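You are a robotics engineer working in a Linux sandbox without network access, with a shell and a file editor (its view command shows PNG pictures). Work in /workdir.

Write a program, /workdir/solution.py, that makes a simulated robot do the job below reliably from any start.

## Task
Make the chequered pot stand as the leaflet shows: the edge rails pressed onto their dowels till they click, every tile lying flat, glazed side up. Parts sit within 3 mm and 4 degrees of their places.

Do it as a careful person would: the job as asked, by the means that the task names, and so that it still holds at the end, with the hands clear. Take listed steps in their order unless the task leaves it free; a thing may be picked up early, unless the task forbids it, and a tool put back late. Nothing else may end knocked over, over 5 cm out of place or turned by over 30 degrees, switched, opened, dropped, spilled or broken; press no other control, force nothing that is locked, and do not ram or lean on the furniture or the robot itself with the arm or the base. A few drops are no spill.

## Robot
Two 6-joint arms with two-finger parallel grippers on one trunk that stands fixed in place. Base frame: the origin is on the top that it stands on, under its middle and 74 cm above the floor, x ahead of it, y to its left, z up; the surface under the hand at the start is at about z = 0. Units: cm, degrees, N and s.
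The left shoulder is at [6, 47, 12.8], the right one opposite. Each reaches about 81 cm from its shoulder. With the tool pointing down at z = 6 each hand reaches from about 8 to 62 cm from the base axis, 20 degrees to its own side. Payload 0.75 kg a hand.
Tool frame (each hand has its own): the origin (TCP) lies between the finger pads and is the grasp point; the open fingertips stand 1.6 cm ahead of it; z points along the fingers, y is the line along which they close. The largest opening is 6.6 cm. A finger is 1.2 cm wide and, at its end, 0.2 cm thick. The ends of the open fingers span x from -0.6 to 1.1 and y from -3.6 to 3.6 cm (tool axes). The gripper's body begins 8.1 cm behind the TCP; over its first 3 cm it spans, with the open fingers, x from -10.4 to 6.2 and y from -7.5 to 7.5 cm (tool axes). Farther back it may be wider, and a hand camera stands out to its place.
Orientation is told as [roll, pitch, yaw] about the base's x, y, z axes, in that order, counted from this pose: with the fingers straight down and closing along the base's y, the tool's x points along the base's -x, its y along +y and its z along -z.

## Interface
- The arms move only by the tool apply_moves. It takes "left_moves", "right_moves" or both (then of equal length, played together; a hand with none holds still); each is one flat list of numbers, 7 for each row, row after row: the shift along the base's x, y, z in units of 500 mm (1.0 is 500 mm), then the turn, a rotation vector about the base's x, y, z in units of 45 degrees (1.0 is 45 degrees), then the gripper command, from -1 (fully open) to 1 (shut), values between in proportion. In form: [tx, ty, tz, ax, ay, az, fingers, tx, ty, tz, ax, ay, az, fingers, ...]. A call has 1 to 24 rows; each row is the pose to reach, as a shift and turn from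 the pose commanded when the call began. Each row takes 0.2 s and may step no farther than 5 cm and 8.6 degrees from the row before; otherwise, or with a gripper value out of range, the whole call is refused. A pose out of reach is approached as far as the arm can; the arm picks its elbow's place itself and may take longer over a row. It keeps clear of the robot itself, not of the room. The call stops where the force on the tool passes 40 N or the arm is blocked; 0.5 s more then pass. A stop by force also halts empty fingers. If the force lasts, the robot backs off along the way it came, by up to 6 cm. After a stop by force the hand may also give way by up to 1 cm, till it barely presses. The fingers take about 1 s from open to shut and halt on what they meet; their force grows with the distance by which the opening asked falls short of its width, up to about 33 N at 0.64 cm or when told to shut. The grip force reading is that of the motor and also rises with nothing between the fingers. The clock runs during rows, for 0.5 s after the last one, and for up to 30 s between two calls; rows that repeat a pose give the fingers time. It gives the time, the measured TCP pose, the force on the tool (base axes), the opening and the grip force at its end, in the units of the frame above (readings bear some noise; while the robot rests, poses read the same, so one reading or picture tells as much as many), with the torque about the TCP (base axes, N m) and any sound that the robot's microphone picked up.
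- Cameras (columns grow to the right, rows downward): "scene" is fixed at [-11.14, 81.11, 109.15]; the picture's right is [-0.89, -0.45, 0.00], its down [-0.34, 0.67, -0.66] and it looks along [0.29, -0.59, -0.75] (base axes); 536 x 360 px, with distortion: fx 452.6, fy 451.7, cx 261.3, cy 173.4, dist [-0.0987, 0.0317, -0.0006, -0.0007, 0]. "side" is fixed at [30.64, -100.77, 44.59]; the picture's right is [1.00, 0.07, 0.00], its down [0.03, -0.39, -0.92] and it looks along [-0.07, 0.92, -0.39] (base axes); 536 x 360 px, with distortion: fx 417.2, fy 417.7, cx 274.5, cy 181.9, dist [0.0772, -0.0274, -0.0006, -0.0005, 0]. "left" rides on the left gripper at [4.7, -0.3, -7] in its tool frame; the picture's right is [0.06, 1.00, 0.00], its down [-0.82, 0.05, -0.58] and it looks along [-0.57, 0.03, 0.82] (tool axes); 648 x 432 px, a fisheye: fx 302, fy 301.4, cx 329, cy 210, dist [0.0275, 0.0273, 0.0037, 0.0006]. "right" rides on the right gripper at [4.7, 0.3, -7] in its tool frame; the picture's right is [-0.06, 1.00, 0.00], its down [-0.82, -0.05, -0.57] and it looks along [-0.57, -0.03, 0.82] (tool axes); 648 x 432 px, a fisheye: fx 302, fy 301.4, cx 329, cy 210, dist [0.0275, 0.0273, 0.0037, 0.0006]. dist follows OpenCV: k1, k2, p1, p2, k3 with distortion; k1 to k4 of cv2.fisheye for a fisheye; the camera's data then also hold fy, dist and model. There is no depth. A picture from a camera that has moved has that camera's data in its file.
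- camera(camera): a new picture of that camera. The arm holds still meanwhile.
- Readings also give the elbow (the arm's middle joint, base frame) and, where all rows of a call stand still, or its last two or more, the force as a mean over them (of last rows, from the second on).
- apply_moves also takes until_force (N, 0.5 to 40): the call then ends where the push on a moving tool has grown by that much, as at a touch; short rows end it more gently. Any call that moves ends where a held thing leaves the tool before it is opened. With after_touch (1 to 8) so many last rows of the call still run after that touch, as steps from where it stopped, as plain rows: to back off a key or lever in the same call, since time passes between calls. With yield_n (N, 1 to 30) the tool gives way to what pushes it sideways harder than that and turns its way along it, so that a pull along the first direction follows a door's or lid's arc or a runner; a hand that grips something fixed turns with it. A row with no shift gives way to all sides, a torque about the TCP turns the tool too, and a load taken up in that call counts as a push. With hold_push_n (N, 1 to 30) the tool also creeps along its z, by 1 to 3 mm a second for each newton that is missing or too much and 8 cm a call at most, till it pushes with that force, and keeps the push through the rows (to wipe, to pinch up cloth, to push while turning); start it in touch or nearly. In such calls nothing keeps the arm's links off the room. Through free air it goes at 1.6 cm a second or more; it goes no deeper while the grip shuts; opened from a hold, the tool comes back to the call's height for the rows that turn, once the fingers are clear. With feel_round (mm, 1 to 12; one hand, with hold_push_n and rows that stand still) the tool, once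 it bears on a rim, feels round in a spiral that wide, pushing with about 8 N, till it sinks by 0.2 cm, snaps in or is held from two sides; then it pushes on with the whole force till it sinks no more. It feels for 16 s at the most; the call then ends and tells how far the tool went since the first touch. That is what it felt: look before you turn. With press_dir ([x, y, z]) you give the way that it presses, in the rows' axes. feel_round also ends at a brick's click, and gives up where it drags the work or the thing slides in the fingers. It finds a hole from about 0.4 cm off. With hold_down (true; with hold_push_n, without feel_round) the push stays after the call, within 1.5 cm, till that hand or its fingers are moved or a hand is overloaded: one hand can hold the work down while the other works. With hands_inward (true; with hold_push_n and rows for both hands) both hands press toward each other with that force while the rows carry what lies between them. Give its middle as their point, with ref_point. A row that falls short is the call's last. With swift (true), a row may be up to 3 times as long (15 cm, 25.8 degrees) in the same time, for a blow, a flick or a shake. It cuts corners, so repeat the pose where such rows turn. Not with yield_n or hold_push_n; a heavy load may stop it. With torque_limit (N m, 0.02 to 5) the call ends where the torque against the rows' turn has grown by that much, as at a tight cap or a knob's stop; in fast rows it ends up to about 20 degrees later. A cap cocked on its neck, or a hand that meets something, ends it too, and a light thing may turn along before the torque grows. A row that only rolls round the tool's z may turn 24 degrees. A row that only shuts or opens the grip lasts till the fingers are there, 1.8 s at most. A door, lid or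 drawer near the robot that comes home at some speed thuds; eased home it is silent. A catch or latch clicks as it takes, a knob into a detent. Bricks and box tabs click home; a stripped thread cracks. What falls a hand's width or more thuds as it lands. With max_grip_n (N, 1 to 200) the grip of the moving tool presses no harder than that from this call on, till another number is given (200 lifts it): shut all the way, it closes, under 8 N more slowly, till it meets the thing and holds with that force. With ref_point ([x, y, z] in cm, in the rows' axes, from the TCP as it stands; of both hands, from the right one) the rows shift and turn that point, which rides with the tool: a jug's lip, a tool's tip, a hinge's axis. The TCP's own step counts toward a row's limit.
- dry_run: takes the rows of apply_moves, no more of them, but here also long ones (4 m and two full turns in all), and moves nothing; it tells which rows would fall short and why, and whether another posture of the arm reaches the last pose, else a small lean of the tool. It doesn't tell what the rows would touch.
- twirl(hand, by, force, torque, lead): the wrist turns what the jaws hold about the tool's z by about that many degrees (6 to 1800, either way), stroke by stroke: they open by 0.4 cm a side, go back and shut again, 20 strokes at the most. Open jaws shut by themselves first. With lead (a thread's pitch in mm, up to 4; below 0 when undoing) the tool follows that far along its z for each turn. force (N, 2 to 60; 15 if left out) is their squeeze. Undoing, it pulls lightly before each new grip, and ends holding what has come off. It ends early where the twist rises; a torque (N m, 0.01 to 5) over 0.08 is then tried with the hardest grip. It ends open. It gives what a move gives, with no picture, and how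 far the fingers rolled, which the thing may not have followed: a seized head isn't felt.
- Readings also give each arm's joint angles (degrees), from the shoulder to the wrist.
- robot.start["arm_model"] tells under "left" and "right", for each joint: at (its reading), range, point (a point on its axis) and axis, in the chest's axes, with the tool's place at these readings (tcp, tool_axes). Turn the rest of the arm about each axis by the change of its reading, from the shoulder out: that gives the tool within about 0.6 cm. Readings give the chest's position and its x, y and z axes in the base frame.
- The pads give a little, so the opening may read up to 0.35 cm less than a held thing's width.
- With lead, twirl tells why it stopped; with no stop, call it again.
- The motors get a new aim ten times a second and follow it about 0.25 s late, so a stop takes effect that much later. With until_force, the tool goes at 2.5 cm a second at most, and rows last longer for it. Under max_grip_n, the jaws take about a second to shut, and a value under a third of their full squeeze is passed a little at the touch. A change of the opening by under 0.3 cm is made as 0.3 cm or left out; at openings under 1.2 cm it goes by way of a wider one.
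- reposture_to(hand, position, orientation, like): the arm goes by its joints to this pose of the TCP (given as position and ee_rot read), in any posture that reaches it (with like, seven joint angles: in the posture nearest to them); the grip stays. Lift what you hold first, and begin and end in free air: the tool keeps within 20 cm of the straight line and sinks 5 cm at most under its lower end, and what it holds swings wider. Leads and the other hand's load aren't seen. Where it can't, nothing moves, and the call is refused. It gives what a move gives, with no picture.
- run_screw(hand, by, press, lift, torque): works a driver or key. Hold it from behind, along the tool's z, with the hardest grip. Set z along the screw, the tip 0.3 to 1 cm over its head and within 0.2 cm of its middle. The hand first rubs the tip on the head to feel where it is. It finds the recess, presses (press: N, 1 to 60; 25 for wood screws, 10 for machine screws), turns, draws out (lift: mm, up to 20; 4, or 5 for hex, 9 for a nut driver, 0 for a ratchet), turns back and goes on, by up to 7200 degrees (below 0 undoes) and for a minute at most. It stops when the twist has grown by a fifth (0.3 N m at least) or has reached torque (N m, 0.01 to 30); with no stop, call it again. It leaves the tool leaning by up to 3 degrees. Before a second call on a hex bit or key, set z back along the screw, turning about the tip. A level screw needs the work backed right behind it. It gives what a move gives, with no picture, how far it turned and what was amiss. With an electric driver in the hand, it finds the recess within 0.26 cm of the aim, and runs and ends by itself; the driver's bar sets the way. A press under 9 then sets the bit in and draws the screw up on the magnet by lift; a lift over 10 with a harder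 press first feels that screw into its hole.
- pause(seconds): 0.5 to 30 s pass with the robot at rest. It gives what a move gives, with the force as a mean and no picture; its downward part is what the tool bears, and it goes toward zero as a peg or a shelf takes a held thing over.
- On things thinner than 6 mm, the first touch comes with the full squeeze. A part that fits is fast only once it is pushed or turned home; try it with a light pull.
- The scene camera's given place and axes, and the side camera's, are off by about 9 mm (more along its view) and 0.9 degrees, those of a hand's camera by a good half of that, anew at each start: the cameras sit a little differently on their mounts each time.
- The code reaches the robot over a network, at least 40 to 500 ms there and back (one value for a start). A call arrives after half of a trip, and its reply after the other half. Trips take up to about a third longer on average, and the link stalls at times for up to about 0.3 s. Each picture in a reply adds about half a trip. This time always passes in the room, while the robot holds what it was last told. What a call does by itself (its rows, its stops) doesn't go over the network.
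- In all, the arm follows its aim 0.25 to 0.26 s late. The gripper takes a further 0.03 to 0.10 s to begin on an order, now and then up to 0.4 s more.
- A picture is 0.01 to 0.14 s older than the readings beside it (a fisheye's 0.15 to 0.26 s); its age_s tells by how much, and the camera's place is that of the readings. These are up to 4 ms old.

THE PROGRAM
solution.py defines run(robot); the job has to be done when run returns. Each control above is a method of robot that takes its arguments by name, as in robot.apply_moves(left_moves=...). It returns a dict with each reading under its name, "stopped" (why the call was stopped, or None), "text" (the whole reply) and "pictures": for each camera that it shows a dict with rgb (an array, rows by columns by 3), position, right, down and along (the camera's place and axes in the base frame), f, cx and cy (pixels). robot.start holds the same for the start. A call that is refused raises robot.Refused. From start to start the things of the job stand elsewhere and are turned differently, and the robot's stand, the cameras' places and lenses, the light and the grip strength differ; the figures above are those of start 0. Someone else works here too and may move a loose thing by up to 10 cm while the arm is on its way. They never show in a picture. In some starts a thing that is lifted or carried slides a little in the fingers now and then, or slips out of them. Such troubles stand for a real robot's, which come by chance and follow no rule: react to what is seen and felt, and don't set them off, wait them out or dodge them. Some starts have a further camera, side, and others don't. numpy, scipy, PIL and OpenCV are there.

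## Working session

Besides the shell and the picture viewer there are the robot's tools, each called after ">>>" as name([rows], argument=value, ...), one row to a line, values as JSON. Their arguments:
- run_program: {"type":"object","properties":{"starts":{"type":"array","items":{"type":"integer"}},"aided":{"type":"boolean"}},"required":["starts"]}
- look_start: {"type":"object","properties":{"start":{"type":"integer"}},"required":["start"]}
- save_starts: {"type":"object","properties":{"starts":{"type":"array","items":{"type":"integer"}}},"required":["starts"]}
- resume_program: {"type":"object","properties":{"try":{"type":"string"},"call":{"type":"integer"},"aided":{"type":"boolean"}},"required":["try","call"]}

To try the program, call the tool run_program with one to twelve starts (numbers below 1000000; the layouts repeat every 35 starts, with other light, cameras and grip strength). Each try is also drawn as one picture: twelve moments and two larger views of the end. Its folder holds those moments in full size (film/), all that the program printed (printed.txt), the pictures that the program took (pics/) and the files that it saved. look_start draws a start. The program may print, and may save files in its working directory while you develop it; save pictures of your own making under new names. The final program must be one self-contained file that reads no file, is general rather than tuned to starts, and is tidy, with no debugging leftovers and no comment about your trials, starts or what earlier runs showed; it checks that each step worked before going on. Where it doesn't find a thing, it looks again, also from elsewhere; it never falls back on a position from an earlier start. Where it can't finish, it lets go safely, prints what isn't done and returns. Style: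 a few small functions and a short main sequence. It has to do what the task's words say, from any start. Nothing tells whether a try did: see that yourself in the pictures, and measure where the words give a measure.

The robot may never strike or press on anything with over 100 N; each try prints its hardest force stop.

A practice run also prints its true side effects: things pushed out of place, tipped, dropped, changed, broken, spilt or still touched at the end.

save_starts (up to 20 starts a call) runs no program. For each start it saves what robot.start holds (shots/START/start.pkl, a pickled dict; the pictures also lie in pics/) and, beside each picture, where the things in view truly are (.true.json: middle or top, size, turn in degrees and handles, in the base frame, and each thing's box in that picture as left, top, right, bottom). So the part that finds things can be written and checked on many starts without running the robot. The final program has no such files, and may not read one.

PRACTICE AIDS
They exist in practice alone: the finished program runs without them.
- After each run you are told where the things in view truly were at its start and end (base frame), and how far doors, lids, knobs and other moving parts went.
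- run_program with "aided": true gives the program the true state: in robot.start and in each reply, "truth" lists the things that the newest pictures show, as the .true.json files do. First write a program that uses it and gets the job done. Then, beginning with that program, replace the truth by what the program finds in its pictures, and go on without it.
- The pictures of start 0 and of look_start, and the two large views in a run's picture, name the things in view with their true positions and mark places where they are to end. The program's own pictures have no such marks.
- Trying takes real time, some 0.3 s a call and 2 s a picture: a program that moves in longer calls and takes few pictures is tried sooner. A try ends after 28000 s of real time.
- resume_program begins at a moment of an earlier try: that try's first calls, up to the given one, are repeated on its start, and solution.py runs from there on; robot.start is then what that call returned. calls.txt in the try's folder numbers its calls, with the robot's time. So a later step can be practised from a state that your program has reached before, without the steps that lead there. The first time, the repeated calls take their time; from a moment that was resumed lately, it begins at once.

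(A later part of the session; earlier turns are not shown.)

```bash
cd /workdir && cat src/e_pick.py src/g_main.py
```

```text
# ---------------------------------------------------------------- choosing and taking a part

LEANS = {20: 0, 10: .3, 28: .6, 0: .8}      # leans of the tool (degrees), with how little they are liked
TIP = corners((1.3, 0, 0), (.35, 0, 1.6))   # the corners of the fingertips, in the tool's frame


def bite(kind, hold):
    """How far the fingertips reach below a part's top; hold is the tool's pose in the part's frame."""
    return SIZE[kind][2] / 2 - apply(hold, TIP)[:, 2].min()


def grip(kind, lean, along=0.0):
    """A hold by the very top of a part's sides, which leaves the fingers clear of ribs and neighbours."""
    hold = shift(along) @ DOWN @ turn("y", lean) @ shift(-.35, 0, -1.6)
    return shift(z=bite(kind, hold) - (.6 if is_tile(kind) else .68)) @ hold


def holds(kind):
    offsets = {"long": (0, 2.5, 5), "short": (0, 2)}.get(kind, (0,))
    return [(cost + along / 5, grip(kind, lean, along)) for lean, cost in LEANS.items() for along in offsets]


def quarters(kind):
    return [turn("z", angle) for angle in range(0, 360, 90 if is_tile(kind) else 180)]


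def opening_for(kind):
    return 6.2 if is_tile(kind) else 3.8


def crowded(scene, part, tool):
    """Whether the open fingers would come down on the board or on another part."""
    half = opening_for(part.kind) / 2
    tips = apply(tool, [(x, side * (half + y), z) for side in (1, -1) for x in (-.3, 1)
                        for y, z in ((0, 1.6), (.3, 1.6), (.7, .6))])
    boxes = [(other.pose, other.size) for other in scene.others(part)]
    boxes.append((scene.board @ shift(z=-BOARD[2] / 2), np.array(BOARD)))
    return any((abs(apply(inv(T), tips)) < size / 2 + (.25, .25, .05)).all(1).any() for T, size in boxes)


def best_pick(scene, arm, part, hold, spin=0.0):
    """(cost, the part's pose turned as it is to be gripped)"""
    options = [(strain(scene, arm, T @ hold, spin) + strain(scene, arm, shift(z=7) @ T @ hold, spin) / 4
                + 20 * crowded(scene, part, T @ hold), T) for T in (part.pose @ Q for Q in quarters(part.kind))]
    return min(options, key=lambda option: option[0])


def best_drop(scene, arm, kind, goal, hold):
    """(cost, the quarter turn of the goal that suits the arm)"""
    spin = arm.angles()[5] if arm.held else 0.0
    options = [(strain(scene, arm, goal @ Q @ hold, spin) + strain(scene, arm, shift(z=5) @ goal @ Q @ hold, spin) / 4, Q)
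               for Q in quarters(kind)]
    return min(options, key=lambda option: option[0])


def choose(scene, places):
    """The next job: (arm, part, hold, place). The place is None if the part has to go to the other arm first."""
    kind = places[0].kind
    parts = [part for part in scene.loose if part.kind == kind]
    if not parts:
        raise Trouble(f"no {NAME[kind]} is to be found")
    ways = [(arm, cost, hold) for arm in scene.arms for cost, hold in holds(kind)]
    pick = np.array([[cost + best_pick(scene, arm, part, hold)[0] for arm, cost, hold in ways] for part in parts])
    drop = np.array([[best_drop(scene, arm, kind, scene.board @ place.pose, hold)[0] for arm, _, hold in ways]
                     for place in places])
    direct = pick[:, None] + drop
    relayed = pick.min(1)[:, None] + drop.min(1) + 6
    cost = np.minimum(np.minimum(direct.min(2), relayed), 1e3)
    pairs = zip(*linear_sum_assignment(cost))
    i, j = min(pairs, key=lambda ij: (not scene.on_board(parts[ij[0]]), cost[ij] > 15,
                                      ways[pick[ij[0]].argmin()][0] is not scene.active, cost[ij]))
    if cost[i, j] >= 1e3:
        raise Trouble(f"no arm can bring a {NAME[kind]} to its place")
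    if direct[i, j].min() <= relayed[i, j]:
        arm, _, hold = ways[direct[i, j].argmin()]
        return arm, parts[i], hold, places[j]
    arm, _, hold = ways[pick[i].argmin()]
    return arm, parts[i], hold, None


def see_again(scene, arm, part):
    """Bring a loose part's pose up to date, or strike it off if it isn't there."""
    view = arm.look()
    seen, share = measure_loose(view, part, scene.others(part))
    if share < .8:
        fits = [measure_loose(view, other, scene.others(part))
                for other in find_parts(view, part.kind, part.pose[:2, 3], 5, part.pose[2, 3])]
        seen, share = max([(seen, share)] + [fit for fit in fits if distance(fit[0], part.pose) < 2.5], key=lambda fit: fit[1])
    if share < SURE:
        scene.loose.remove(part)
        raise Trouble(f"the {NAME[part.kind]} isn't where it was")
    part.pose = seen


def holding(arm):
    return abs(arm.opening() + .1 - arm.held.size[1]) < .35


def see_held(arm, view, just_taken=False):
    """Bring the held part's pose in the fingers up to date; it may have slid."""
    part = in_fingers(arm, view)[0]
    give = np.array((0, .15, 0, 4, 0, 4) if just_taken else (0, .004, 0, .7, 0, .7))    # against the pads
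    seen, share = measure(view, part, give + (.6, 0, .5, 0, 6, 0))
    if not just_taken:
        unmoved = view.share(part.pose, view.in_sight(lambda eye: part_edges(part.kind, eye))(part.pose))
        if unmoved > share - .05:
            seen = part.pose
    if share < .7:
        slid = [measure(view, part, 1.5 * give + (1, 0, 1, 0, 20, 0), start=part.pose @ shift(x, 0, z) @ turn("y", angle))
                for x in (-.6, 0, .6) for z in (0, -.4) for angle in (-12, 0, 12)]
        seen, share = max([(seen, share + .05)] + slid, key=lambda fit: fit[1])
    if share < .5 or not holding(arm):
        raise Trouble(f"the {NAME[part.kind]} doesn't sit well in the fingers")
    arm.held.pose = inv(view.tool) @ seen


def pick_up(scene, arm, part, hold, place):
    """Take a part so that the wrist needs to turn little on the way to the board."""
    goal = scene.board @ (place.pose if place else level(0, 0, 1, 90))
    spin = arm.joints_for(goal @ best_drop(scene, arm, part.kind, goal, hold)[1] @ hold)[5]

    def above(height):
        cost, T = best_pick(scene, arm, part, hold, spin)
        if cost == np.inf:
            raise Trouble(f"the {NAME[part.kind]} lies awkwardly")
        return shift(z=max(height - 1.5, 0)) @ T @ shift(z=min(height, 1.5)) @ hold

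    spin = arm.joints_for(above(0))[5]      # from here on, keep to the side that was chosen
    arm.gap = opening_for(part.kind)
    for _ in range(3):
        go(scene, arm, above(6))
        see_again(scene, arm, part)
        if angle(above(6), arm.tool()) < 12:
            break
    arm.glide(above(2.6), .9)
    for _ in range(3):
        arm.glide(above(1.5))
        see_again(scene, arm, part)
        miss = difference(above(1.5), arm.tool())
        if np.linalg.norm(miss[:3]) < .7 and np.linalg.norm(miss[3:]) < 6:
            break
        go(scene, arm, above(3.5))
    arm.settle(above(0), .16, 3)
    taken = best_pick(scene, arm, part, hold, spin)[1]
    scene.begun, arm.origin = True, taken
    arm.fingers(0)
    arm.held = Part(part.kind, inv(arm.tool()) @ taken)
    scene.loose.remove(part)
    if not holding(arm):
        arm.held = None
        arm.shunned.append(arm.tool())
        arm.fingers(opening_for(part.kind))
        raise Trouble(f"the fingers missed the {NAME[part.kind]}")
    arm.travel(shift(z=4.5) @ arm.tool(), speed=1.5)
    see_held(arm, arm.look(), True)


def free_spot(scene, arm, taker):
    """Where the held part can lie so that the taker gets it again: before the board or, a rail, on its ribs.
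    If there is no room, where it came from."""
    kind, hold = arm.held.kind, inv(arm.held.pose)
    if is_tile(kind):
        spots = [scene.board @ level(-14.5, y, .6 - BOARD[2], yaw) for y in range(-30, 31, 3) for yaw in (0, 45)]
    else:
        spots = [scene.board @ level(x, y, 1.05, 90) for x in (-4.9, 0, 4.9) for y in ((-2, 0, 2) if kind == "short" else (0,))]

    def cost(spot):
        near = min([distance(spot, part.pose) for part in scene.loose], default=np.inf)
        take = min(cost + best_pick(scene, taker, Part(kind, spot), hold)[0] for cost, hold in holds(kind))
        return best_drop(scene, arm, kind, spot, hold)[0] + take + 8 * max(8.5 - near, 0)**2

    spot = min(spots, key=cost)
    if cost(spot) > 100:
        return arm.origin
    return spot @ best_drop(scene, arm, kind, spot, hold)[1]


def put_down(scene, arm, taker):
    spot = free_spot(scene, arm, taker)
    tool = spot @ inv(arm.held.pose)
    go(scene, arm, shift(z=4.5) @ tool, 2.5)
    arm.glide(shift(z=1.6) @ tool, .9)
    arm.glide(tool)
    scene.loose.append(Part(arm.held.kind, spot))
    release(arm, opening_for(arm.held.kind))


def release(arm, gap):
    arm.held = None
    arm.rise(-.6)
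    arm.fingers(gap)
    arm.rise(2.2)


# ---------------------------------------------------------------- the job

def nearly_in(scene, part, place):
    off = inv(scene.board @ place.pose) @ part.pose
    return part.kind == place.kind and np.linalg.norm(off[:3, 3]) < 1 and abs((heading(off) + 45) % 90 - 45) < 8


def fit_next(scene):
    """Bring a part of the kind whose turn it is to its place, or on its way there."""
    kind = scene.open_places()[0].kind
    places = [place for place in scene.open_places() if place.kind == kind]
    search(scene, kind)
    for part, place in itertools.product(scene.loose, places):
        if is_tile(kind) and nearly_in(scene, part, place):
            scene.loose.remove(part)
            bed_tile(scene, place, look_at(scene, place))
            scene.unchecked.append(place)
            return
    arm, part, hold, place = choose(scene, places)
    pick_up(scene, arm, part, hold, place)
    if place is None:
        put_down(scene, arm, scene.arms[arm is scene.arms[0]])
    elif is_tile(kind):
        lay_tile(scene, arm, place)
    else:
        fit_rail(scene, arm, place)


def check_next(scene):
    """Look once more at the nearest tile that has been laid."""
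    place = min(scene.unchecked, key=lambda place: distance(scene.board @ place.pose, scene.active.tool()))
    view = look_at(scene, place)
    scene.unchecked.remove(place)
    scene.fitted.remove(place)
    bed_tile(scene, place, view)


def assemble(scene):
    """One step of the work. True while there is more to do."""
    if scene.open_places():
        fit_next(scene)
    elif scene.unchecked:
        check_next(scene)
    else:
        press_home(scene)
        return False
    return True


def free_hand(scene):
    """Lift the working hand clear, and lay down what it still holds."""
    arm = scene.active
    if arm.held and not holding(arm):
        arm.held = None
    arm.rise(2)
    if arm.held:
        put_down(scene, arm, arm)
    arm.gap = OPEN


def recover(scene):
    """Free the hand and see what has become of the board and of things near the hand."""
    arm = scene.active
    spot = arm.tool()[:2, 3]
    free_hand(scene)
    if scene.leaflet is not None:
        if distance(arm.tool(), scene.board) < 25:
            locate_board(scene, arm)
        look_round(scene, arm, [(*spot, 45)])


def persist(scene, step):
    """Repeat a step while it has more to do, and after setbacks unless there are too many in a row."""
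    setbacks = 0
    for _ in range(70):
        try:
            if setbacks:
                recover(scene)
            if not step(scene):
                return
            setbacks = 0
        except Trouble as trouble:
            print(f"Setback: {trouble}.")
            setbacks += 1
            if setbacks > 7:
                break
    raise Trouble("the work doesn't get on")


def withdraw(scene):
    if scene.active:
        free_hand(scene)
        park(scene, scene.active)


def report(scene):
    missing = [NAME[place.kind] for place in scene.open_places()]
    faults = [f"{missing.count(name)} x {name} not fitted" for name in NAME.values() if name in missing]
    if scene.clicks() < len(scene.rails()):
        faults.append(f"{len(scene.rails()) - scene.clicks()} x rail not clicked home")
    print("Not done: " + ", ".join(faults) + "." if faults else "All rails have clicked and all tiles lie flat.")


def run(robot):
    scene = Scene(robot)
    for steps in ((calibrate, survey, assemble), (withdraw,)):
        try:
            for step in steps:
                persist(scene, step)
        except Trouble as trouble:
            print(f"Giving up: {trouble}.")
    report(scene)
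```

```bash
cd /workdir && cat src/f_fit.py exp/dbg.py
```

```text
# ---------------------------------------------------------------- fitting a part

DOWEL, RIDGE = 1.05, .5     # heights over the board that a rail and a tile have to pass
FEEL = [(0, 0), (1, 0), (-1, 0), (0, 1), (0, -1), (1, 1), (-1, -1), (-1, 1), (1, -1)]


def line_up(scene, arm, place, rim, twist=0.0):
    """Steer the held part over its place by sight. Returns the tool's pose with the part level with the rim."""
    cost, quarter = best_drop(scene, arm, place.kind, scene.board @ place.pose, inv(arm.held.pose))
    if cost == np.inf:
        raise Trouble(f"the {NAME[place.kind]} can't be fitted as it is held")

    def above(board, height):
        return board @ shift(z=height) @ place.pose @ quarter @ turn("z", twist) @ inv(arm.held.pose)

    board, height = scene.board, 4.5
    for _ in range(7):
        if height > 3:
            go(scene, arm, above(board, height), 2.5)
        else:
            arm.glide(above(board, height + .8), .9)
            arm.glide(above(board, height))
        view, aimed = arm.look(), above(board, height)
        see_held(arm, view)
        board = see_board(scene, arm, view)
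        if board is None:
            board, height = locate_board(scene, arm), 4.5
        elif distance(above(board, height), aimed) < (1.5 if height > 3 else .5):
            if height < 3:
                ready = arm.raised(above(board, rim), .35)
                arm.settle(ready, .07 if is_tile(place.kind) else .06, 6)
                if abs(difference(ready, arm.tool())[2]) < .3:
                    return above(board, rim)
            height = 1.8
    raise Trouble(f"the {NAME[place.kind]} can't be lined up")


def sink(arm, touch, depth):
    """Lower the tool below its pose at the rim. While the part is caught there, slide it about under a light load."""
    drift, wind = np.zeros(3), 0.0
    for spot in FEEL:
        for _ in range(3):
            arm.push(pose(drift) @ arm.raised(touch, -depth), wind)
            miss = difference(touch, arm.tool())[:3]
            if miss[2] > .6 * depth or arm.value("force")[2] > 22:
                return miss[2] > .6 * depth
            wind = min(wind + .15, max(.9 - depth, 0))
            miss = (miss + (touch @ DOWN)[:3, :2] @ spot * .15) * (1, 1, 0)
            size = np.linalg.norm(miss)
            drift += miss * np.clip(1.3 * size, .1, .25) / size
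            if size < .06:
                break
    return False


def inspect(scene, place, view):
    """A part's pose from its place, as a shift and turn; None if it isn't seen there."""
    board = see_board(scene, scene.active, view, [Part(place.kind, scene.board @ place.pose)])
    if board is None:
        return None
    part = Part(place.kind, board @ place.pose)
    spread = (.5, .5, .3, 5, 5, 5) if is_tile(place.kind) else (.5, .5, .3, 1, 3, 2)
    seen, share = measure(view, part, spread, scene.others(place))
    if is_tile(place.kind) and distance(seen, part.pose) < .35 and abs(seen[2, 3] - part.pose[2, 3]) < .6:
        seen = measure(view, part, (.5, .5, .03, .7, .7, 5), scene.others(place))[0]    # a free slant blurs the shift
    return to_vector(inv(part.pose) @ seen) if share > .5 else None


def back_off(arm):
    arm.gap = OPEN
    arm.travel(shift(z=3.5) @ arm.tool(), speed=1.5)
    return arm.look()


def handiest(scene, part, turned=False):
    """The arm that best lays its fingertips on a part's top, and its pose there; turned asks for another side."""
    options = []
    for arm in scene.arms:
        for lean, cost in LEANS.items():
            hold = grip(part.kind, lean)
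            for touch in (part.pose @ Q @ shift(z=bite(part.kind, hold)) @ hold for Q in quarters(part.kind)):
                swing = angle(touch, arm.tool())
                change = swing / 60 + 8 * (turned and swing < 45) if arm is scene.active else 6
                options.append((cost + change + strain(scene, arm, touch), arm, touch))
    cost, arm, touch = min(options, key=lambda option: option[0])
    if cost == np.inf:
        raise Trouble(f"no arm reaches the {NAME[part.kind]}")
    return arm, touch


def look_at(scene, place, turned=False):
    arm, touch = handiest(scene, Part(place.kind, scene.board @ place.pose), turned)
    arm.gap = OPEN
    go(scene, arm, shift(z=5) @ touch)
    return arm.look()


def fingertips_on(scene, part):
    """Bring shut fingertips just over the part's top. Returns the arm and its pose where they touch it."""
    arm, touch = handiest(scene, part)
    arm.gap = 0
    go(scene, arm, shift(z=4) @ touch)
    arm.glide(shift(z=1.4) @ touch, .9)
    arm.settle(arm.raised(touch, .4), .15, 3)
    return arm, touch


def press(scene, rail, along):
    """Press a rail with the fingertips, harder and harder, until it clicks or the force is spent."""
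    clicks = scene.clicks()
    arm, touch = fingertips_on(scene, Part(rail.kind, scene.board @ rail.pose @ shift(along * HOLE[rail.kind], 0, .2)))
    for wind in np.arange(.8, 14, .6):
        arm.push(touch, wind)
        if scene.clicks() > clicks or arm.value("force")[2] > 32 or np.linalg.norm(arm.value("force")) > 35:
            break
    arm.rise(2.5)


def press_home(scene):
    """Press the newest rail, and then the others, until there have been as many clicks as there are rails."""
    rails = scene.rails()[::-1]
    spots = [(rail, along) for along in (0, .6, -.6) for rail in rails]
    for count, (rail, along) in enumerate(sorted(spots, key=lambda spot: spot[0] is not rails[0])):
        if scene.clicks() >= len(rails):
            return
        if count and see_board(scene, scene.active, back_off(scene.active)) is None:
            locate_board(scene, scene.active)
        press(scene, rail, along)


def fit_rail(scene, arm, place):
    for twist in (0, .7, -.7):
        if sink(arm, line_up(scene, arm, place, DOWEL, twist), .7):
            break
        arm.rise(1.5)
    else:
        raise Trouble(f"the {NAME[place.kind]} doesn't go onto its dowels")
    arm.push(arm.tool())
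    release(arm, 2.6)
    off = inspect(scene, place, back_off(arm))
    if off is None:
        off = inspect(scene, place, look_at(scene, place, True))
    on_dowels = off is not None and abs(off[0]) < .4 and abs(off[1]) < .25 and off[2] < .85 and abs(off[4:]).max() < 2
    if not on_dowels and scene.clicks() <= len(scene.rails()):
        raise Trouble(f"the {NAME[place.kind]} isn't on its dowels")
    scene.fitted.append(place)
    press_home(scene)


def lies_flat(off, slack):
    """A tile can only ride on a rib if a corner of it stands out over the rib's crest."""
    corner = abs(off[:2]).max() + SIZE["blue"][0] / 2 * np.radians(abs(off[5]))
    return corner < .16 * slack and off[2] < .3 and np.hypot(*off[3:5]) < 3


def nudge(scene, place, off):
    """Draw a tile that rides on a rib down into its pocket, with the fingertips on its glaze."""
    tile = scene.board @ place.pose @ from_vector(off)
    arm, touch = fingertips_on(scene, Part(place.kind, level(*tile[:3, 3], heading(tile))))
    arm.push(touch, .6)
    way = (scene.board @ place.pose - tile)[:3, 3] * (1, 1, 0)
    goal = pose(way * (1 + .12 / (np.linalg.norm(way) + .01))) @ arm.tool()
    drift = np.zeros(3)
    for _ in range(4):
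        drift += difference(goal, arm.tool())[:3] * (1, 1, 0)
        arm.push(pose(drift) @ touch, .8)
    arm.rise(2.5)


def bed_tile(scene, place, view):
    """See that a tile lies in its pocket, and help it in if it doesn't."""
    for slack in (1, 1.1, 1.2, 1.25, 1.3, 1.35):
        off = inspect(scene, place, view)
        if off is None:
            view = look_at(scene, place, True)
        elif lies_flat(off, slack):
            scene.fitted.append(place)
            return
        elif np.hypot(*off[:2]) < 1.5:
            nudge(scene, place, off)
            view = back_off(scene.active)
        else:
            break
    raise Trouble(f"the {NAME[place.kind]} doesn't lie in its pocket")


def lay_tile(scene, arm, place):
    touch = line_up(scene, arm, place, RIDGE)
    sink(arm, touch, RIDGE - np.clip(bite(place.kind, inv(arm.held.pose)) - .42, .17, .38))
    release(arm, 4.95)
    bed_tile(scene, place, back_off(arm))
    scene.unchecked.append(place)


# ---- development wrapper
import pickle, time, traceback, copy, sys
LOG=[]; OUT=open('out.txt','w'); np.set_printoptions(linewidth=200,suppress=True,precision=2)
SC=[None]; TRUTH=[None]; NP=[0]; NC=[0]; NOW=[0]
def say(*a): OUT.write(' '.join([f'[{NC[0]} {NOW[0]}]']+[str(x) for x in a])+'\n'); OUT.flush()
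NT=[0]
def print(*a):
    say('PRINT',*a); NT[0]+=1
    if NT[0]>10: raise RuntimeError('dev trouble cap')
def snap():
    s=SC[0]
    if s is None: return None
    return dict(begun=s.begun,unchecked=len(s.unchecked),board=s.board,leaflet=s.leaflet,loose=[(p.kind,p.pose) for p in s.loose],fitted=[(p.kind,p.pose) for p in s.fitted],active=s.active and s.active.name,
      arms={a.name:dict({k:copy.copy(v) for k,v in a.__dict__.items() if k not in('robot','reply','held')},held=a.held and (a.held.kind,a.held.pose.copy())) for a in s.arms})
class Rb:
    def __init__(s,r): s.r=r; s.start=r.start; s.Refused=r.Refused
    def apply_moves(s,**k):
        R=s.r.apply_moves(**k); NC[0]+=1; NOW[0]=R['time']
        if R['time']>2000: raise RuntimeError('dev time cap')
        for k in R:
            if 'reach' in k: say('   !!',k,R[k])
        if R.get('heard') or R['stopped']: say('   !!',R.get('heard'),(R['stopped'] or '')[:150])
        return R
    def camera(s,**k):
        s.last=s.r.camera(**k); NC[0]+=1; NP[0]+=1; TRUTH[0]=s.last.get('truth')
        if s.last.get('heard'): say('   !! camera heard',s.last['heard'])
        return s.last
def stack(): return '>'.join(f.name for f in traceback.extract_stack() if f.name in TRACK)
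_play=Arm.play; _look=Arm.look
def play(self,poses):
    try: _play(self,poses)
    finally: LOG.append(dict(tag='play',call=NC[0],n=self.name,aim=self.aim,read=self.read(),tool=self.tool(),bias=self.bias.copy(),reply={k:v for k,v in self.reply.items() if k not in('truth','pictures','text')},rows=len(poses),where=stack()))
def look(self):
    v=_look(self); r=self.robot.last; pic=dict(r['pictures'][self.name]); pic['rgb']=cv2.imencode('.png',pic['rgb'])[1]
    LOG.append(dict(tag='pic',call=NC[0],k=NP[0],n=self.name,pic=pic,pose=v.pose,tool=v.tool,read=v.read,gap=self.opening()+(.1 if self.held else 0),truth=TRUTH[0],held=self.held and (self.held.kind,self.held.pose.copy()),where=stack(),time=NOW[0],scene=snap()))
    return v
Arm.play=play; Arm.look=look
_init=Scene.__init__
def init(self,robot): _init(self,robot); SC[0]=self
Scene.__init__=init
def dump(): pickle.dump(LOG,open('log.pkl','wb'))
TRACK={'calibrate','survey','search','pick_up','put_down','line_up','sink','press','nudge','recover','back_off','release','locate_board','settle','park','check_next','look_at'}
def wrap(name,after=None,before=None):
    f=globals()[name]
    def g(*a,**k):
        if before: before(*a,**k)
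        r=f(*a,**k)
        if after: after(r,*a,**k)
        return r
    globals()[name]=g
def near(T):
    if not TRUTH[0]: return ''
    t=min(TRUTH[0],key=lambda t:np.linalg.norm(T[:3,3]-t['centre'])); return f"truth {t['name'][:5]} {t['centre']} yaw {t['yaw']} tilt {t['tilt']}"
wrap('fit_errors',lambda r,s,g:say('calib',round(r,2),len(g),to_vector(s.board)[[0,1,5]],*[(a.error,round(a.mount_share,2)) for a in s.arms]))
wrap('survey',lambda r,s:say('survey',{k:sum(p.kind==k for p in s.loose) for k in SIZE}))
wrap('look_round',lambda r,s,a,sp,*k:len(sp)==1 and say(' look_round',a.name,np.round(sp[0]),{k:sum(p.kind==k for p in s.loose) for k in SIZE}))
wrap('assemble',before=lambda s:LOG.append(dict(tag='step',call=NC[0],scene=snap())))
wrap('choose',lambda r,s,p:say('JOB',r[0].name,r[1].kind,r[1].pose[:3,3],'tilt',round(tilt(r[1].pose)),'->',r[3] and r[3].pose[:2,3],'lean',round(to_vector(r[2]@DOWN)[4]),'x',r[2][0,3].round(1)))
wrap('pick_up',lambda r,s,a,p,h,pl:say('  held pic',NP[0],'tilt was',round(tilt(p.pose)),to_vector(h@a.held.pose),'bite',round(bite(p.kind,inv(a.held.pose)),2),a.opening()))
_held=see_held
def see_held(arm,view,just_taken=False):
    b=arm.held.pose; _held(arm,view,just_taken); d=to_vector(inv(b)@arm.held.pose)
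    if not just_taken and (abs(d[:3]).max()>.1 or abs(d[3:]).max()>1): say('  held changed pic',NP[0],d)
_mb=measure_board; LASTQ=[0]
def measure_board(*a,**k):
    r=_mb(*a,**k); LASTQ[0]=max(LASTQ[0],r[1]); return r
_sb=see_board
def see_board(scene,arm,view,*a):
    b=scene.board; LASTQ[0]=0; r=_sb(scene,arm,view,*a)
    if r is None or LASTQ[0]<.7 or distance(r,b)>.25: say('  board pic',NP[0],round(LASTQ[0],2),r is not None and difference(r,b))
    return r
wrap('line_up',lambda r,s,a,p,rim,*k:say('  lined',difference(a.tool(),a.raised(r,.35))))
_sink=sink
def sink(arm,touch,depth):
    n=NC[0]; r=_sink(arm,touch,depth); say('  sink',r,'steps',NC[0]-n,'depth',round(depth,2),difference(arm.tool(),touch)[:3],arm.value('force')); return r
wrap('inspect',lambda r,s,p,v:say('  inspect pic',NP[0],r,near(s.board@p.pose)))
wrap('press',lambda r,s,p,al:say('  pressed',al,s.clicks(),[e['reply'][s.active.name+'_force'] for e in LOG if e['tag']=='play' and e['where'].endswith('press') and e['n']==s.active.name][-2]))
wrap('nudge',lambda r,s,p,o:say('  NUDGED'))
_run=run
def run(robot):
    try: _run(Rb(robot))
    except BaseException: say(traceback.format_exc()); raise
    finally: say('END cpu',round(time.process_time())); dump()
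```

```bash
cd /workdir && cat ed.py && cat /tmp/g.py; cat src/b_vision.py
```

```text
def edit(p,pairs):
    p='/workdir/src/'+p; s=open(p).read()
    for a,b in pairs:
        if isinstance(a,tuple):
            i=s.index(a[0]); j=s.index(a[1],i) if a[1] else len(s); s=s[:i]+b+s[j:]
        else:
            assert s.count(a)==1,(p,a,s.count(a)); s=s.replace(a,b)
    open(p,'w').write(s)
exec(open('/workdir/off.py').read())
import re
def nums(s): return np.array([float(x) for x in re.findall(r'-?\d+\.?\d*',s)])
for f in sorted(glob.glob('runs/02[0-9]_start*/out.txt')):
    L=[l for l in open(f) if l.startswith('[')]
    if not any('JOB' in l for l in L): continue
    lg=log(f.split('/')[1]); kind=None
    for l in L:
        if 'JOB' in l: kind=l.split()[4]; arm=l.split()[3]; job=l.split('lean')[1].strip(); first=True
        if kind not in('long','short'): continue
        if 'held pic' in l: h=nums(l.split('tilt was')[1])[1:7]
        if 'held changed' in l: h=h+nums(l.split('pic')[1])[1:7]
        if 'sink' in l and first:
            first=False; c=int(l[1:].split()[0]); e=[e for e in lg if e['tag']=='play' and e['call']==c][0]
            n=nums(l.split('steps')[1]); off=n[2:5]; ax=e['tool'][:2,0]/np.linalg.norm(e['tool'][:2,0])
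            print(f.split('/')[1][1:],arm[0],kind[0],job.ljust(9),'held x,z,pitch',h[[0,2,4]],l.split()[3][0],int(n[0]),'along',round(-off[:2]@ax,2),'across',round(off[0]*ax[1]-off[1]*ax[0],2),'z',off[2])


# ---------------------------------------------------------------- the kit (cm, each part about its middle)

SIZE = {"blue": (4.8, 4.8, 1.2), "green": (4.8, 4.8, 1.2), "long": (24.8, 1.8, 1.1), "short": (15.9, 1.8, 1.1)}
NAME = {"blue": "blue tile", "green": "green tile", "long": "long rail", "short": "short rail"}
HOLE = {"long": 9.05, "short": 5.55}        # from a rail's middle to its holes
BOARD = (19.6, 24.8, 1.6)                   # its frame lies on its top, the handle towards -y
PITCH, RIB = 5.2, ((-.14, 0), (.14, 0), (-.14, .39), (.14, .39), (0, .5))
MAT = 1.2


def is_tile(kind):
    return kind in ("blue", "green")


class Part:
    def __init__(self, kind, place):
        self.kind, self.pose, self.size = kind, place, np.array(SIZE[kind])


def leaflet_places():
    """Where each part belongs on the board, in the leaflet's order."""
    places = [Part("long", level(x, 0, .55, 90)) for x in (8.9, -8.9)]
    places += [Part("short", level(0, y, .55)) for y in (11.5, -11.5)]
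    for kind, parity in (("blue", 1), ("green", 0)):
        places += [Part(kind, level((i - 1) * PITCH, (j - 1.5) * PITCH, .6))
                   for i in range(3) for j in range(4) if (i + j) % 2 == parity]
    return places


# ---------------------------------------------------------------- edges that a camera should see

TINTS = {"wood": (1, 0, -1, 0), "rib": (-2.2, 2.3, -.1, 0), "blue": (-.25, -.75, 1, 0), "green": (-.75, 1, -.25, 0),
         "dark": (0, 0, 0, -.25), "rail": (0, -.8, .8, -.25), "brass": (0, 1, -1, .08)}


def tint(rgb, name):
    """A number that is greater on the named material than round it: a weighted sum of hue and brightness."""
    total = rgb.sum(-1) + 30
    return rgb @ np.float32(TINTS[name][:3]) / total + TINTS[name][3] * np.log(total)


class Edges:
    """Points on edges, with the edges' directions and the tint on their inner side."""

    def __init__(self, points=np.zeros((0, 3)), ways=np.zeros((0, 3)), names=()):
        self.points, self.ways = points, ways
        self.names = np.broadcast_to(np.array(names, "U5"), len(points))

    def __len__(self):
        return len(self.points)

    def __getitem__(self, keep):
        return Edges(self.points[keep], self.ways[keep], self.names[keep])

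    def __add__(self, other):
        return Edges(np.vstack([self.points, other.points]), np.vstack([self.ways, other.ways]),
                     np.r_[self.names, other.names])

    def moved(self, T):
        return Edges(apply(T, self.points), self.ways @ T[:3, :3].T, self.names)


def line(a, b, step, name, margin=.2):
    length = np.linalg.norm(b - a)
    count = max(int((length - 2 * margin) / step + .5), 0)
    t = margin + (np.arange(count) + .5) * (length - 2 * margin) / max(count, 1)
    return Edges(a + np.outer(t, b - a) / length, np.tile((b - a) / length, (count, 1)), name)


def circle(centre, radius, count, name):
    a = np.arange(count) * 2 * np.pi / count
    return Edges(centre + radius * np.c_[np.cos(a), np.sin(a), 0 * a], np.c_[-np.sin(a), np.cos(a), 0 * a], name)


def outline(vertices, eye, step, name, shortest=1.5):
    """The long edges in the silhouette of a convex solid that is seen from above."""
    flat = (vertices[:, :2] - eye[:2]) / np.maximum(eye[2] - vertices[:, 2:], .1)
    hull = vertices[cv2.convexHull(flat.astype(np.float32), returnPoints=False)[:, 0]]
    return sum((line(a, b, step, name) for a, b in zip(hull, np.roll(hull, -1, 0))
                if np.linalg.norm(b - a) > shortest), Edges())


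def part_edges(kind, eye, step=.3):
    if is_tile(kind):
        return outline(corners((4.8, 4.8, .77), (0, 0, .135)), eye, step, kind)
    edges = outline(corners(SIZE[kind]), eye, step, "rail")
    for x in (-HOLE[kind], HOLE[kind]):
        edges += circle((x, 0, .55), .65, 20, "brass") + circle((x, 0, .55), .31, 8, "dark")
    return edges


def board_edges(fitted, eye):
    """Ribs and outline of the board, and the outlines of the parts that are fitted on it."""
    ribs = Edges()
    for x in (np.arange(4) - 1.5) * PITCH:
        ribs += outline(np.array([(x + a, y, z) for y in (-10.4, 10.4) for a, z in RIB]), eye, .6, "rib")
    for y in (np.arange(5) - 2) * PITCH:
        ribs += outline(np.array([(x, y + a, z) for x in (-7.8, 7.8) for a, z in RIB]), eye, .6, "rib")
    sight = eye - ribs.points
    slant = abs(np.cross(sight, ribs.ways)[:, 2]) / sight[:, 2]
    rim = outline(corners(BOARD, (0, 0, -BOARD[2] / 2)), eye, .6, "wood")
    x, y, z = rim.points.T
    edges = ribs[(slant < .1) | ((slant < 1.6) & (ribs.points[:, 2] > .1))]
    edges += rim[(z > -.1) & ((abs(x) > 3.5) | (y > 0))]
    for part in fitted:
        own = part_edges(part.kind, apply(inv(part.pose), eye), .6)
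        edges += own[own.points[:, 2] > .3].moved(part.pose)
    return edges


def behind(points, eye, parts):
    """Which points the parts hide from the eye."""
    hidden = np.zeros(len(points), bool)
    for part in parts:
        start, end = apply(inv(part.pose), eye), apply(inv(part.pose), points)
        span = np.where(abs(end - start) < 1e-9, 1e-9, end - start)
        half = part.size / 2 + (.08, .08, -.02)
        a, b = (-half - start) / span, (half - start) / span
        near, far = np.minimum(a, b).max(1), np.maximum(a, b).min(1)
        own = (abs(end) < part.size / 2 + .01).all(1) & (end[:, 2] > .3)
        hidden |= (near < far) & (near < 1) & (far > 0) & ~own
    return hidden


# ---------------------------------------------------------------- pictures of the hand cameras

GAMMA = 1.6
FINGER = np.array([(1.735, 2.175, -3), (.83, .176, 1.55), (.83, -.012, 1.533), (-.133, -.019, 1.531),
                   (-1.953, .491, -3.4), (-2.7, .7, -5.4), (-3, .7, -7.5), (0, 9, -7.5), (2.9, 9, -3.8),
                   (2.6, .7, -3.9)])       # one finger's contour as the camera sees it, in the tool's frame


def finger(side, gap):
    return FINGER * (1, side, 1) + (0, side * gap / 2, 0)


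def sample(image, pixels):
    flat = np.float32(pixels).reshape(len(pixels), -1, 2)
    values = cv2.remap(image, flat[..., 0], flat[..., 1], cv2.INTER_LINEAR, borderMode=cv2.BORDER_REPLICATE)
    return values.reshape(pixels.shape[:-1] + image.shape[2:])


class View:
    """A fisheye picture. Its pose is the one given with it until the arm corrects that."""

    def __init__(self, picture):
        self.image = np.float32(picture["rgb"])
        self.light = self.image**GAMMA
        u, _, v = np.linalg.svd(np.array([picture["right"], picture["down"], picture["along"]]).T)
        self.pose = pose(picture["position"], u @ v)
        self.focal = np.array([picture["f"], picture["fy"]])
        self.centre = np.array([picture["cx"], picture["cy"]])
        self.lens = np.r_[np.array(picture["dist"])[::-1], 1]
        height, width = self.image.shape[:2]
        self.clear = np.zeros((height, width), np.uint8)
        cv2.circle(self.clear, (int(picture["cx"]), int(picture["cy"])), int(1.14 * picture["f"]), 1, -1)
        cv2.rectangle(self.clear, (0, 0), (width - 1, height - 1), 0, 9)

    def project(self, T, points):
        """Pixels of points that are given in the frame T."""
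        p = apply(inv(self.pose) @ T, points)
        radius = np.hypot(p[..., 0], p[..., 1]) + 1e-9
        angle = np.arctan2(radius, p[..., 2])
        return p[..., :2] * (angle * np.polyval(self.lens, angle**2) / radius)[..., None] * self.focal + self.centre

    def mask_fingers(self, tool, gap):
        mask = np.zeros_like(self.clear)
        for side in (1, -1):
            contour = finger(side, gap)
            pixels = np.int32(self.project(tool, np.vstack(np.linspace(contour, np.roll(contour, -1, 0), 8, axis=1))))
            for piece in (pixels, pixels[:64], pixels[56:]):
                cv2.fillPoly(mask, [piece], 1)
        self.clear[cv2.dilate(mask, np.ones((9, 9))) > 0] = 0

    def shows(self, T, points):
        pixels = np.clip(self.project(T, points), 0, np.array(self.clear.shape[::-1]) - 1).astype(int)
        return self.clear[pixels[..., 1], pixels[..., 0]] > 0

    def tint_at(self, T, points, name):
        return np.median(tint(sample(self.image, self.project(T, points)[None]), name))

    def normals(self, T, edges):
        pixels = self.project(T, edges.points)
        along = self.project(T, edges.points + .02 * edges.ways) - pixels
        along /= np.linalg.norm(along, axis=1, keepdims=True) + 1e-12
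        return pixels, along, np.c_[-along[:, 1], along[:, 0]]

    def find_edges(self, T, edges, reach):
        """For each edge point the likeliest edge in the picture within reach, and how sure that is."""
        pixels, along, out = self.normals(T, edges)
        steps = np.arange(-reach - 4, reach + 4.1, .5)
        grid = (pixels[:, None, None] + steps[:, None, None] * out[:, None, None]
                + np.arange(-3, 4, 1.5)[:, None] * along[:, None, None])
        light = cv2.GaussianBlur(sample(self.light, grid).mean(2), (5, 1), 1.2)
        slope, steps = np.linalg.norm(light[:, 10:-6] - light[:, 6:-10], axis=2), steps[8:-8]
        colour = np.zeros(light.shape[:2], np.float32)
        for name in set(edges.names):
            colour[edges.names == name] = tint(light[edges.names == name]**(1 / GAMMA), name)
        drop = colour[:, 3:-13] - colour[:, 13:-3]
        shade = np.log(light**(1 / GAMMA) + 10)     # beside a rail there may be shadow, so any change counts
        change = .13 * np.linalg.norm(shade[:, 3:-13] - shade[:, 13:-3], axis=2)
        drop = np.maximum(drop, change * (edges.names == "rail")[:, None])
        peak = np.zeros_like(slope, bool)
        peak[:, 1:-1] = (slope[:, 1:-1] >= slope[:, :-2]) & (slope[:, 1:-1] > slope[:, 2:])
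        sure = peak * np.clip((drop - .02) / .06, 0, 1)
        score = peak * np.clip(drop, 0, .25) * np.sqrt(slope) * (1 - .5 * (steps / reach)**2)
        rows, best = np.arange(len(edges)), np.clip(score.argmax(1), 1, len(steps) - 2)
        a, b, c = (slope[rows, best + k] for k in (-1, 0, 1))
        offset = steps[best] + .25 * np.clip((a - c) / np.minimum(a - 2 * b + c, -1e-6), -1, 1)
        return pixels + offset[:, None] * out, out, sure[rows, best]

    def fit(self, model, start, spread, reaches=(12, 7, 4, 3), expected=None):
        """Move a model from start onto its edges in the picture, within a spread (cm, degrees) of the
        expected pose. model(T) gives the edges in sight. Returns the pose and the share of edges found."""
        T, expected = start, start if expected is None else expected
        stiffness = 1 / np.array(spread, float)**2
        for reach in reaches:
            edges = model(T)
            if len(edges) < 10:
                return start, 0.0
            found, out, sure = self.find_edges(T, edges, reach)
            scale = max(.7, (reach - 1.5) / 2.2)

            def misfit(T):
                return ((self.project(T, edges.points) - found) * out).sum(1)

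            for _ in range(4):
                r = misfit(T)
                J = np.stack([(misfit(T @ from_vector(e * 1e-3)) - r) * 1e3 for e in np.eye(6)], 1)
                w = sure / (1 + (r / scale)**2)**2 / (2 * scale)**2
                pull = J.T @ (w * r) + stiffness * to_vector(inv(expected) @ T)
                T = T @ from_vector(-np.linalg.solve(J.T @ (J * w[:, None]) + np.diag(stiffness), pull))
        return T, self.share(T, edges)

    def share(self, T, edges):
        """The share of these edges that the picture shows where they should be."""
        if len(edges) < 3:
            return 0.0
        found, _, sure = self.find_edges(T, edges, 3)
        return float(np.mean(np.minimum(2 * sure, 1) * (np.linalg.norm(found - self.project(T, edges.points), axis=1) < 1.4)))

    def in_sight(self, edges_from, others=()):
        """A model for fit: edges_from(eye) without what the fingers or other parts hide."""
        def model(T):
            eye = self.pose[:3, 3]
            edges = edges_from(apply(inv(T), eye))
            return edges[self.shows(T, edges.points) & ~behind(apply(T, edges.points), eye, others)]
        return model

    def plan_view(self, middle, half, z, cell=.2):
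        """The picture laid on a level square; also which cells it shows, and their places."""
        steps = np.arange(-half, half, cell)
        grid = np.stack(np.broadcast_arrays(middle[0] + steps[:, None], middle[1] + steps, z), -1)
        seen = self.shows(np.eye(4), grid) & (np.linalg.norm(grid - self.pose[:3, 3], axis=2) < 2.4 * (self.pose[2, 3] - z))
        return sample(cv2.GaussianBlur(self.image, (0, 0), .8), self.project(np.eye(4), grid)), seen, grid


def camera_mount(view, tool, gap):
    """The camera's true place on the gripper, from where it sees the fingers."""
    edges = Edges()
    for side in (1, -1):
        F = finger(side, gap)
        for a, b, step in ((0, 1, .28), (2, 3, .1), (3, 4, .3)):
            edges += line(*F[[a, b][::side]], step, "dark", .25)
    out = view.normals(tool, edges)[2][::2]
    dark = np.clip(tint(cv2.GaussianBlur(view.image, (0, 0), 2), "dark"), -1.5, -1.3)
    steps = np.arange(-1.54, 1.55, .14)
    shifts = np.stack(np.meshgrid(steps, steps, steps), -1).reshape(-1, 1, 3)
    pixels = view.project(tool, edges.points[::2] + shifts)
    best = shifts[(sample(dark, pixels - 4 * out) - sample(dark, pixels + 4 * out)).mean(1).argmax(), 0]
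    seen, share = view.fit(lambda T: edges, tool @ pose(best), (.5, .5, .5, .35, .35, .35), (8, 4, 3), tool)
    return inv(seen) @ view.pose, share
```

```bash
cd /workdir && cat src/b2_find.py exp/plancheck.py off.py; grep -h pressed runs/02[013]*/out.txt | cut -c1-100 | awk '{print $NF}' | tr -d ']' | sort -n | tr '\n' ' '
```

```text
# ---------------------------------------------------------------- finding things anywhere in a picture

TABLE = ((-4, 60), (-62, 62))       # the part of the top that the arms can work on
SURE = .6                           # share of its edges that a thing has to show


def on_table(points):
    (x0, x1), (y0, y1) = TABLE
    return (points[..., 0] > x0) & (points[..., 0] < x1) & (points[..., 1] > y0) & (points[..., 1] < y1)


def peaks(score, grid, least, apart, most):
    """Cells with the highest scores, no two of them close together."""
    score = np.where(on_table(grid), score, -np.inf)
    for _ in range(most):
        cell = np.unravel_index(score.argmax(), score.shape)
        if score[cell] < least:
            return
        yield cell
        score[np.linalg.norm(grid[..., :2] - grid[cell][:2], axis=2) < apart] = -np.inf


def slopes(image, seen, name, blur):
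    """Which way a tint grows in a plan view, as vectors that are nearly of unit length at an edge."""
    values = cv2.GaussianBlur(tint(image, name), (0, 0), blur)
    slope = np.stack(np.gradient(values), -1) * cv2.erode(np.uint8(seen), np.ones((5, 5)))[..., None]
    return slope / (np.linalg.norm(slope, axis=2, keepdims=True) + .012 / blur)


def tile_guesses(view, kind, middle, half, z):
    image, seen, grid = view.plan_view(middle, half, z, .25)
    glazed = np.float32(seen & (tint(image, kind) > (.1 if kind == "blue" else .05)))
    slope = slopes(image, seen, kind, 1.2) @ (1, 1j)
    for cell in peaks(cv2.GaussianBlur(glazed, (0, 0), 5), grid, .6, 4.2, 12):
        near = np.linalg.norm(grid - grid[cell], axis=2) < 3.8
        yield level(*grid[cell], np.degrees(np.angle((slope[near]**4).sum())) / 4)


def outline_guesses(view, edges, z, middle, half, yaws, most, cell=.3):
    """Level poses at which a flat pattern of edges matches the picture best."""
    rim = int(np.linalg.norm(edges.points[:, :2], axis=1).max() / cell) + 2
    image, seen, grid = view.plan_view(middle, half + rim * cell, z, cell)
    slope = {name: np.moveaxis(slopes(image, seen, name, 1.1), 2, 0).copy() for name in set(edges.names)}
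    size, scores = len(grid) - 2 * rim, []
    for yaw in yaws:
        turned, score = edges.moved(turn("z", yaw)), np.zeros((size, size), np.float32)
        for (i, j), way, name in zip(np.round(turned.points[:, :2] / cell).astype(int) + rim,
                                     np.float32(turned.ways), turned.names):
            across, along = slope[name][:, i:i + size, j:j + size]
            score += way[0] * along - way[1] * across
        scores.append(score / len(edges))
    scores, grid = np.array(scores), grid[rim:-rim, rim:-rim]
    return [level(*grid[c], yaws[scores[(slice(None),) + c].argmax()]) for c in peaks(scores.max(0), grid, .25, 2.5, most)]


def rail_guesses(view, kind, middle, half, z):
    edges = part_edges(kind, np.array([0, 0, 1e3]), .3)
    sides = abs(edges.points[:, 1]) > .85
    pattern = edges[sides][::4] + edges[~sides & (edges.names == "rail")]
    return [T @ shift(z=-.25) for T in outline_guesses(view, pattern + edges[edges.names == "brass"][::3],
                                                       z + .3, middle, half, np.arange(0, 180, 3), 8)]


def rings(view, kind, T):
    """For each of a rail's holes that is in sight, whether there is brass round it."""
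    found = []
    for x in (-HOLE[kind], HOLE[kind]):
        ring = circle((x, 0, .55), .48, 10, "brass").points
        beside = np.array([(x + dx, y, .55) for dx in (-1.5, -1.1, 1.1, 1.5) for y in (-.3, .3)])
        ring, beside = ring[view.shows(T, ring)], beside[view.shows(T, beside)]
        if len(ring) > 5 and len(beside) > 1:
            found.append(view.tint_at(T, ring, "brass") - view.tint_at(T, beside, "brass") > .035)
    return found


def measure(view, part, spread, others=(), start=None):
    """The part's pose by its edges near where it is thought to be, and how well they bear that out."""
    model = view.in_sight(lambda eye: part_edges(part.kind, eye), others)
    T, share = view.fit(model, part.pose if start is None else start, spread, (14, 9, 6, 4, 3), part.pose)
    return T, share * (min(1, len(model(T)) / 40) if is_tile(part.kind) else any(rings(view, part.kind, T)))


def measure_loose(view, part, others=()):
    """Like measure, for a part that may lie anyhow: a tile's outline leaves its slant in some doubt."""
    if not is_tile(part.kind):
        return measure(view, part, (2, 2, .8, 2, 2, 5), others)
    spread = (2, 2, 1, 15, 15, 20)
    best = measure(view, part, spread, others)
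    if .4 < best[1] < .93:
        flat = Part(part.kind, level(*best[0][:3, 3], heading(best[0])))
        slants = [turn(axis, angle) for axis in "xy" for angle in (-20, 20)]
        best = max([best] + [measure(view, flat, spread, others, flat.pose @ S) for S in slants], key=lambda fit: fit[1])
    return best


def find_parts(view, kind, middle, half, z=MAT + .5):
    guesses = (tile_guesses if is_tile(kind) else rail_guesses)(view, kind, middle, half, z)
    found = [measure_loose(view, Part(kind, guess)) for guess in guesses]
    return [Part(kind, T) for T, share in found if share > SURE and -1.5 < T[2, 3] < 7 and tilt(T) < 45]


def measure_board(view, start, fitted, spread, others=(), reaches=(12, 7, 4, 3)):
    def model(T):
        placed = [Part(part.kind, T @ part.pose) for part in fitted]
        return view.in_sight(lambda eye: board_edges(fitted, eye), placed + list(others))(T)
    T, share = view.fit(model, start, spread, reaches)
    return T, share * min(1, len(model(T)) / 50)


def find_board(view, middle, half, fitted=(), others=(), yaws=np.arange(0, 180, 3)):
    """The board's pose, up to a half turn, and how well the picture bears it out."""
    rim = outline(corners(BOARD, (0, 0, -BOARD[2] / 2)), np.array([0, 0, 1e3]), 1.5, "wood")
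    best = None, 0.0
    for guess in outline_guesses(view, rim, MAT + BOARD[2], middle, half, yaws, 2):
        eye = apply(inv(guess), view.pose[:3, 3])
        away = -.7 * eye[:2] / eye[2]
        for dx, dy in ((0, 0), (1, 1), (1, 0), (0, 1), (-1, -1)):
            start = guess @ shift(*(away * (dx, dy)))
            best = max(best, measure_board(view, start, fitted, (2, 2, 1.5, 4, 4, 4), others, (16, 12, 7, 4, 3)),
                       key=lambda result: result[1])
            if best[1] > .7:
                return best
    return best
exec(open('/workdir/off.py').read())
import time
# offline plan check over all layouts, with routes
L=log('019_start0'); st=[e for e in L if e['tag']=='step'][0]['scene']
worst=[]
_route=route
def check(sc,arm,a,b,tag):
    a,b=(shift(z=max(CARRY-T[2,3],0))@T for T in (a,b))
    ts=route(sc,arm,a,b,3); m=np.array([margins(sc,arm,T)[1:] for T in ts])
    q=np.array([arm.joints_for(T) for T in ts])
    worst.append((m[:,0].min(),m[:,1].min(),len(ts),abs(np.diff(q,axis=0)).max(),tag))
t0=time.time(); relays=0
for s in range(35):
    sc=scene_of(st); sc.begun=False; tr=truth(s); sc.fitted=[]; sc.loose=[]; sc.active=None
    for a in sc.arms: a.error=a.error*0; a.held=None
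    for t in tr:
        k=t['name'].split()[0]
        if k in SIZE: sc.loose.append(Part(k,level(*t['centre'],t['yaw']+(90 if k=='short' else 0))))
    yb=round([p for p in sc.loose if p.kind=='long'][0].pose[1,3]-27.8); sc.board=level(37,yb,2.8); sc.leaflet=shift(52.2,yb-2)
    at={a:shift(27,42*a.side,22)@DOWN for a in sc.arms}
    while sc.open_places():
        pl=sc.open_places(); pl=[p for p in pl if p.kind==pl[0].kind]
        arm,part,hold,place=choose(sc,pl)
        if sc.active not in (None,arm): o=sc.active; check(sc,o,at[o],shift(27,42*o.side,22)@DOWN,(s,'park')); at[o]=shift(27,42*o.side,22)@DOWN
        sc.active=arm; spin=0
        g=sc.board@(place.pose if place else level(0,0,1,90)); spin=arm.joints_for(g@best_drop(sc,arm,part.kind,g,hold)[1]@hold)[5]
        c,T=best_pick(sc,arm,part,hold,spin); P=shift(z=6)@T@hold
        check(sc,arm,at[arm],P,(s,'to',part.kind,round(c,1))); sc.loose.remove(part); arm.held=Part(part.kind,inv(hold)); arm.angles=lambda q=arm.joints_for(P):q
        if place: g=sc.board@place.pose; c,Q=best_drop(sc,arm,part.kind,g,hold); D=g@Q@hold; sc.fitted.append(place)
        else: spot=free_spot(sc,arm,sc.arms[arm is sc.arms[0]]); D=spot@hold; sc.loose.append(Part(part.kind,spot)); relays+=1; c=0
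        check(sc,arm,P,shift(z=4.5)@D,(s,'carry',part.kind,round(c,1),round(arm.joints_for(D)[5]-arm.joints_for(P)[5]))); arm.held=None; at[arm]=shift(z=4)@D
print(time.time()-t0,relays,len(worst))
for key in (0,1): 
    for w in sorted(worst,key=lambda w:w[key])[:6]: print(np.round(w[:4],1),w[4])
for w in sorted(worst,key=lambda w:-w[3])[:3]: print(np.round(w[:4],1),w[4])
print(sorted([w[4][3] for w in worst if len(w[4])>3])[-10:]); print(sorted([abs(w[4][4]) for w in worst if len(w[4])>4 and w[4][2] in('long','short')])[-10:])
print([w[4] for w in worst if len(w[4])>4 and abs(w[4][4])>120][:12])
import pickle,sys
import glob
for f in ('a_geometry','b_vision','b2_find','c_arm','d_scene','e_pick','f_fit','g_main'): exec(open(f'/workdir/src/{f}.py').read())
from tools import sheet,load,truth,zoom,gam
np.set_printoptions(linewidth=200,suppress=True,precision=2)
class Fake:
    def __init__(s,start): s.start=start
def draw(v,T,edges,k=1.0,im=None,col=(255,0,0)):
    if im is None: im=cv2.resize((255*(v.image/255.)**.7).astype(np.uint8),None,fx=k,fy=k,interpolation=cv2.INTER_CUBIC)
    for p in v.project(T,edges.points): cv2.circle(im,tuple(int(a*8) for a in np.clip((p+.5)*k-.5,-1e4,1e4)),8,col,-1,cv2.LINE_AA,3)
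    return im
def logview(e):
    pic=dict(e['pic'])
    if pic['rgb'].ndim<3: pic['rgb']=cv2.imdecode(pic['rgb'],1)
    v=View(pic); v.pose=e['pose']; v.tool=e['tool']; v.read=e['read']; v.mask_fingers(v.tool,e['gap']); return v
def log(n): return pickle.load(open(glob.glob(f'/workdir/runs/{n}/log.pkl')[0],'rb'))
def pics(n): return {e['k']:e for e in log(n) if e['tag']=='pic'}
def scene_of(st):
    sc=Scene.__new__(Scene); sc.begun=st.get('begun',True); sc.board=st['board']; sc.leaflet=st['leaflet']; sc.loose=[Part(*p) for p in st['loose']]; sc.fitted=[Part(*p) for p in st['fitted']]; sc.arms=[]; sc.active=None
    for n,d in st['arms'].items():
        a=Arm.__new__(Arm); a.shunned=[]; a.__dict__.update(d); a.held=d['held'] and Part(*d['held']); a.opening=lambda a=a:a.held.size[1]-.1 if a.held else a.gap; sc.arms.append(a)
        if n==st['active']: sc.active=a
    return sc
-3.0 3.2 7.5 7.8 8.1 9.4 10.7 11.2 11.7 11.8 12.0 12.1 12.4 12.5 13.8 13.8 13.9 14.2 14.7 14.8 14.8 15.4 15.4 15.8 15.8 16.2 17.2 17.8 17.9 18.8 19.2 19.8 19.9 20.0 20.9 21.2 23.1 23.2 23.3 24.3 24.5 24.5 24.5 26.1 28.2 
```

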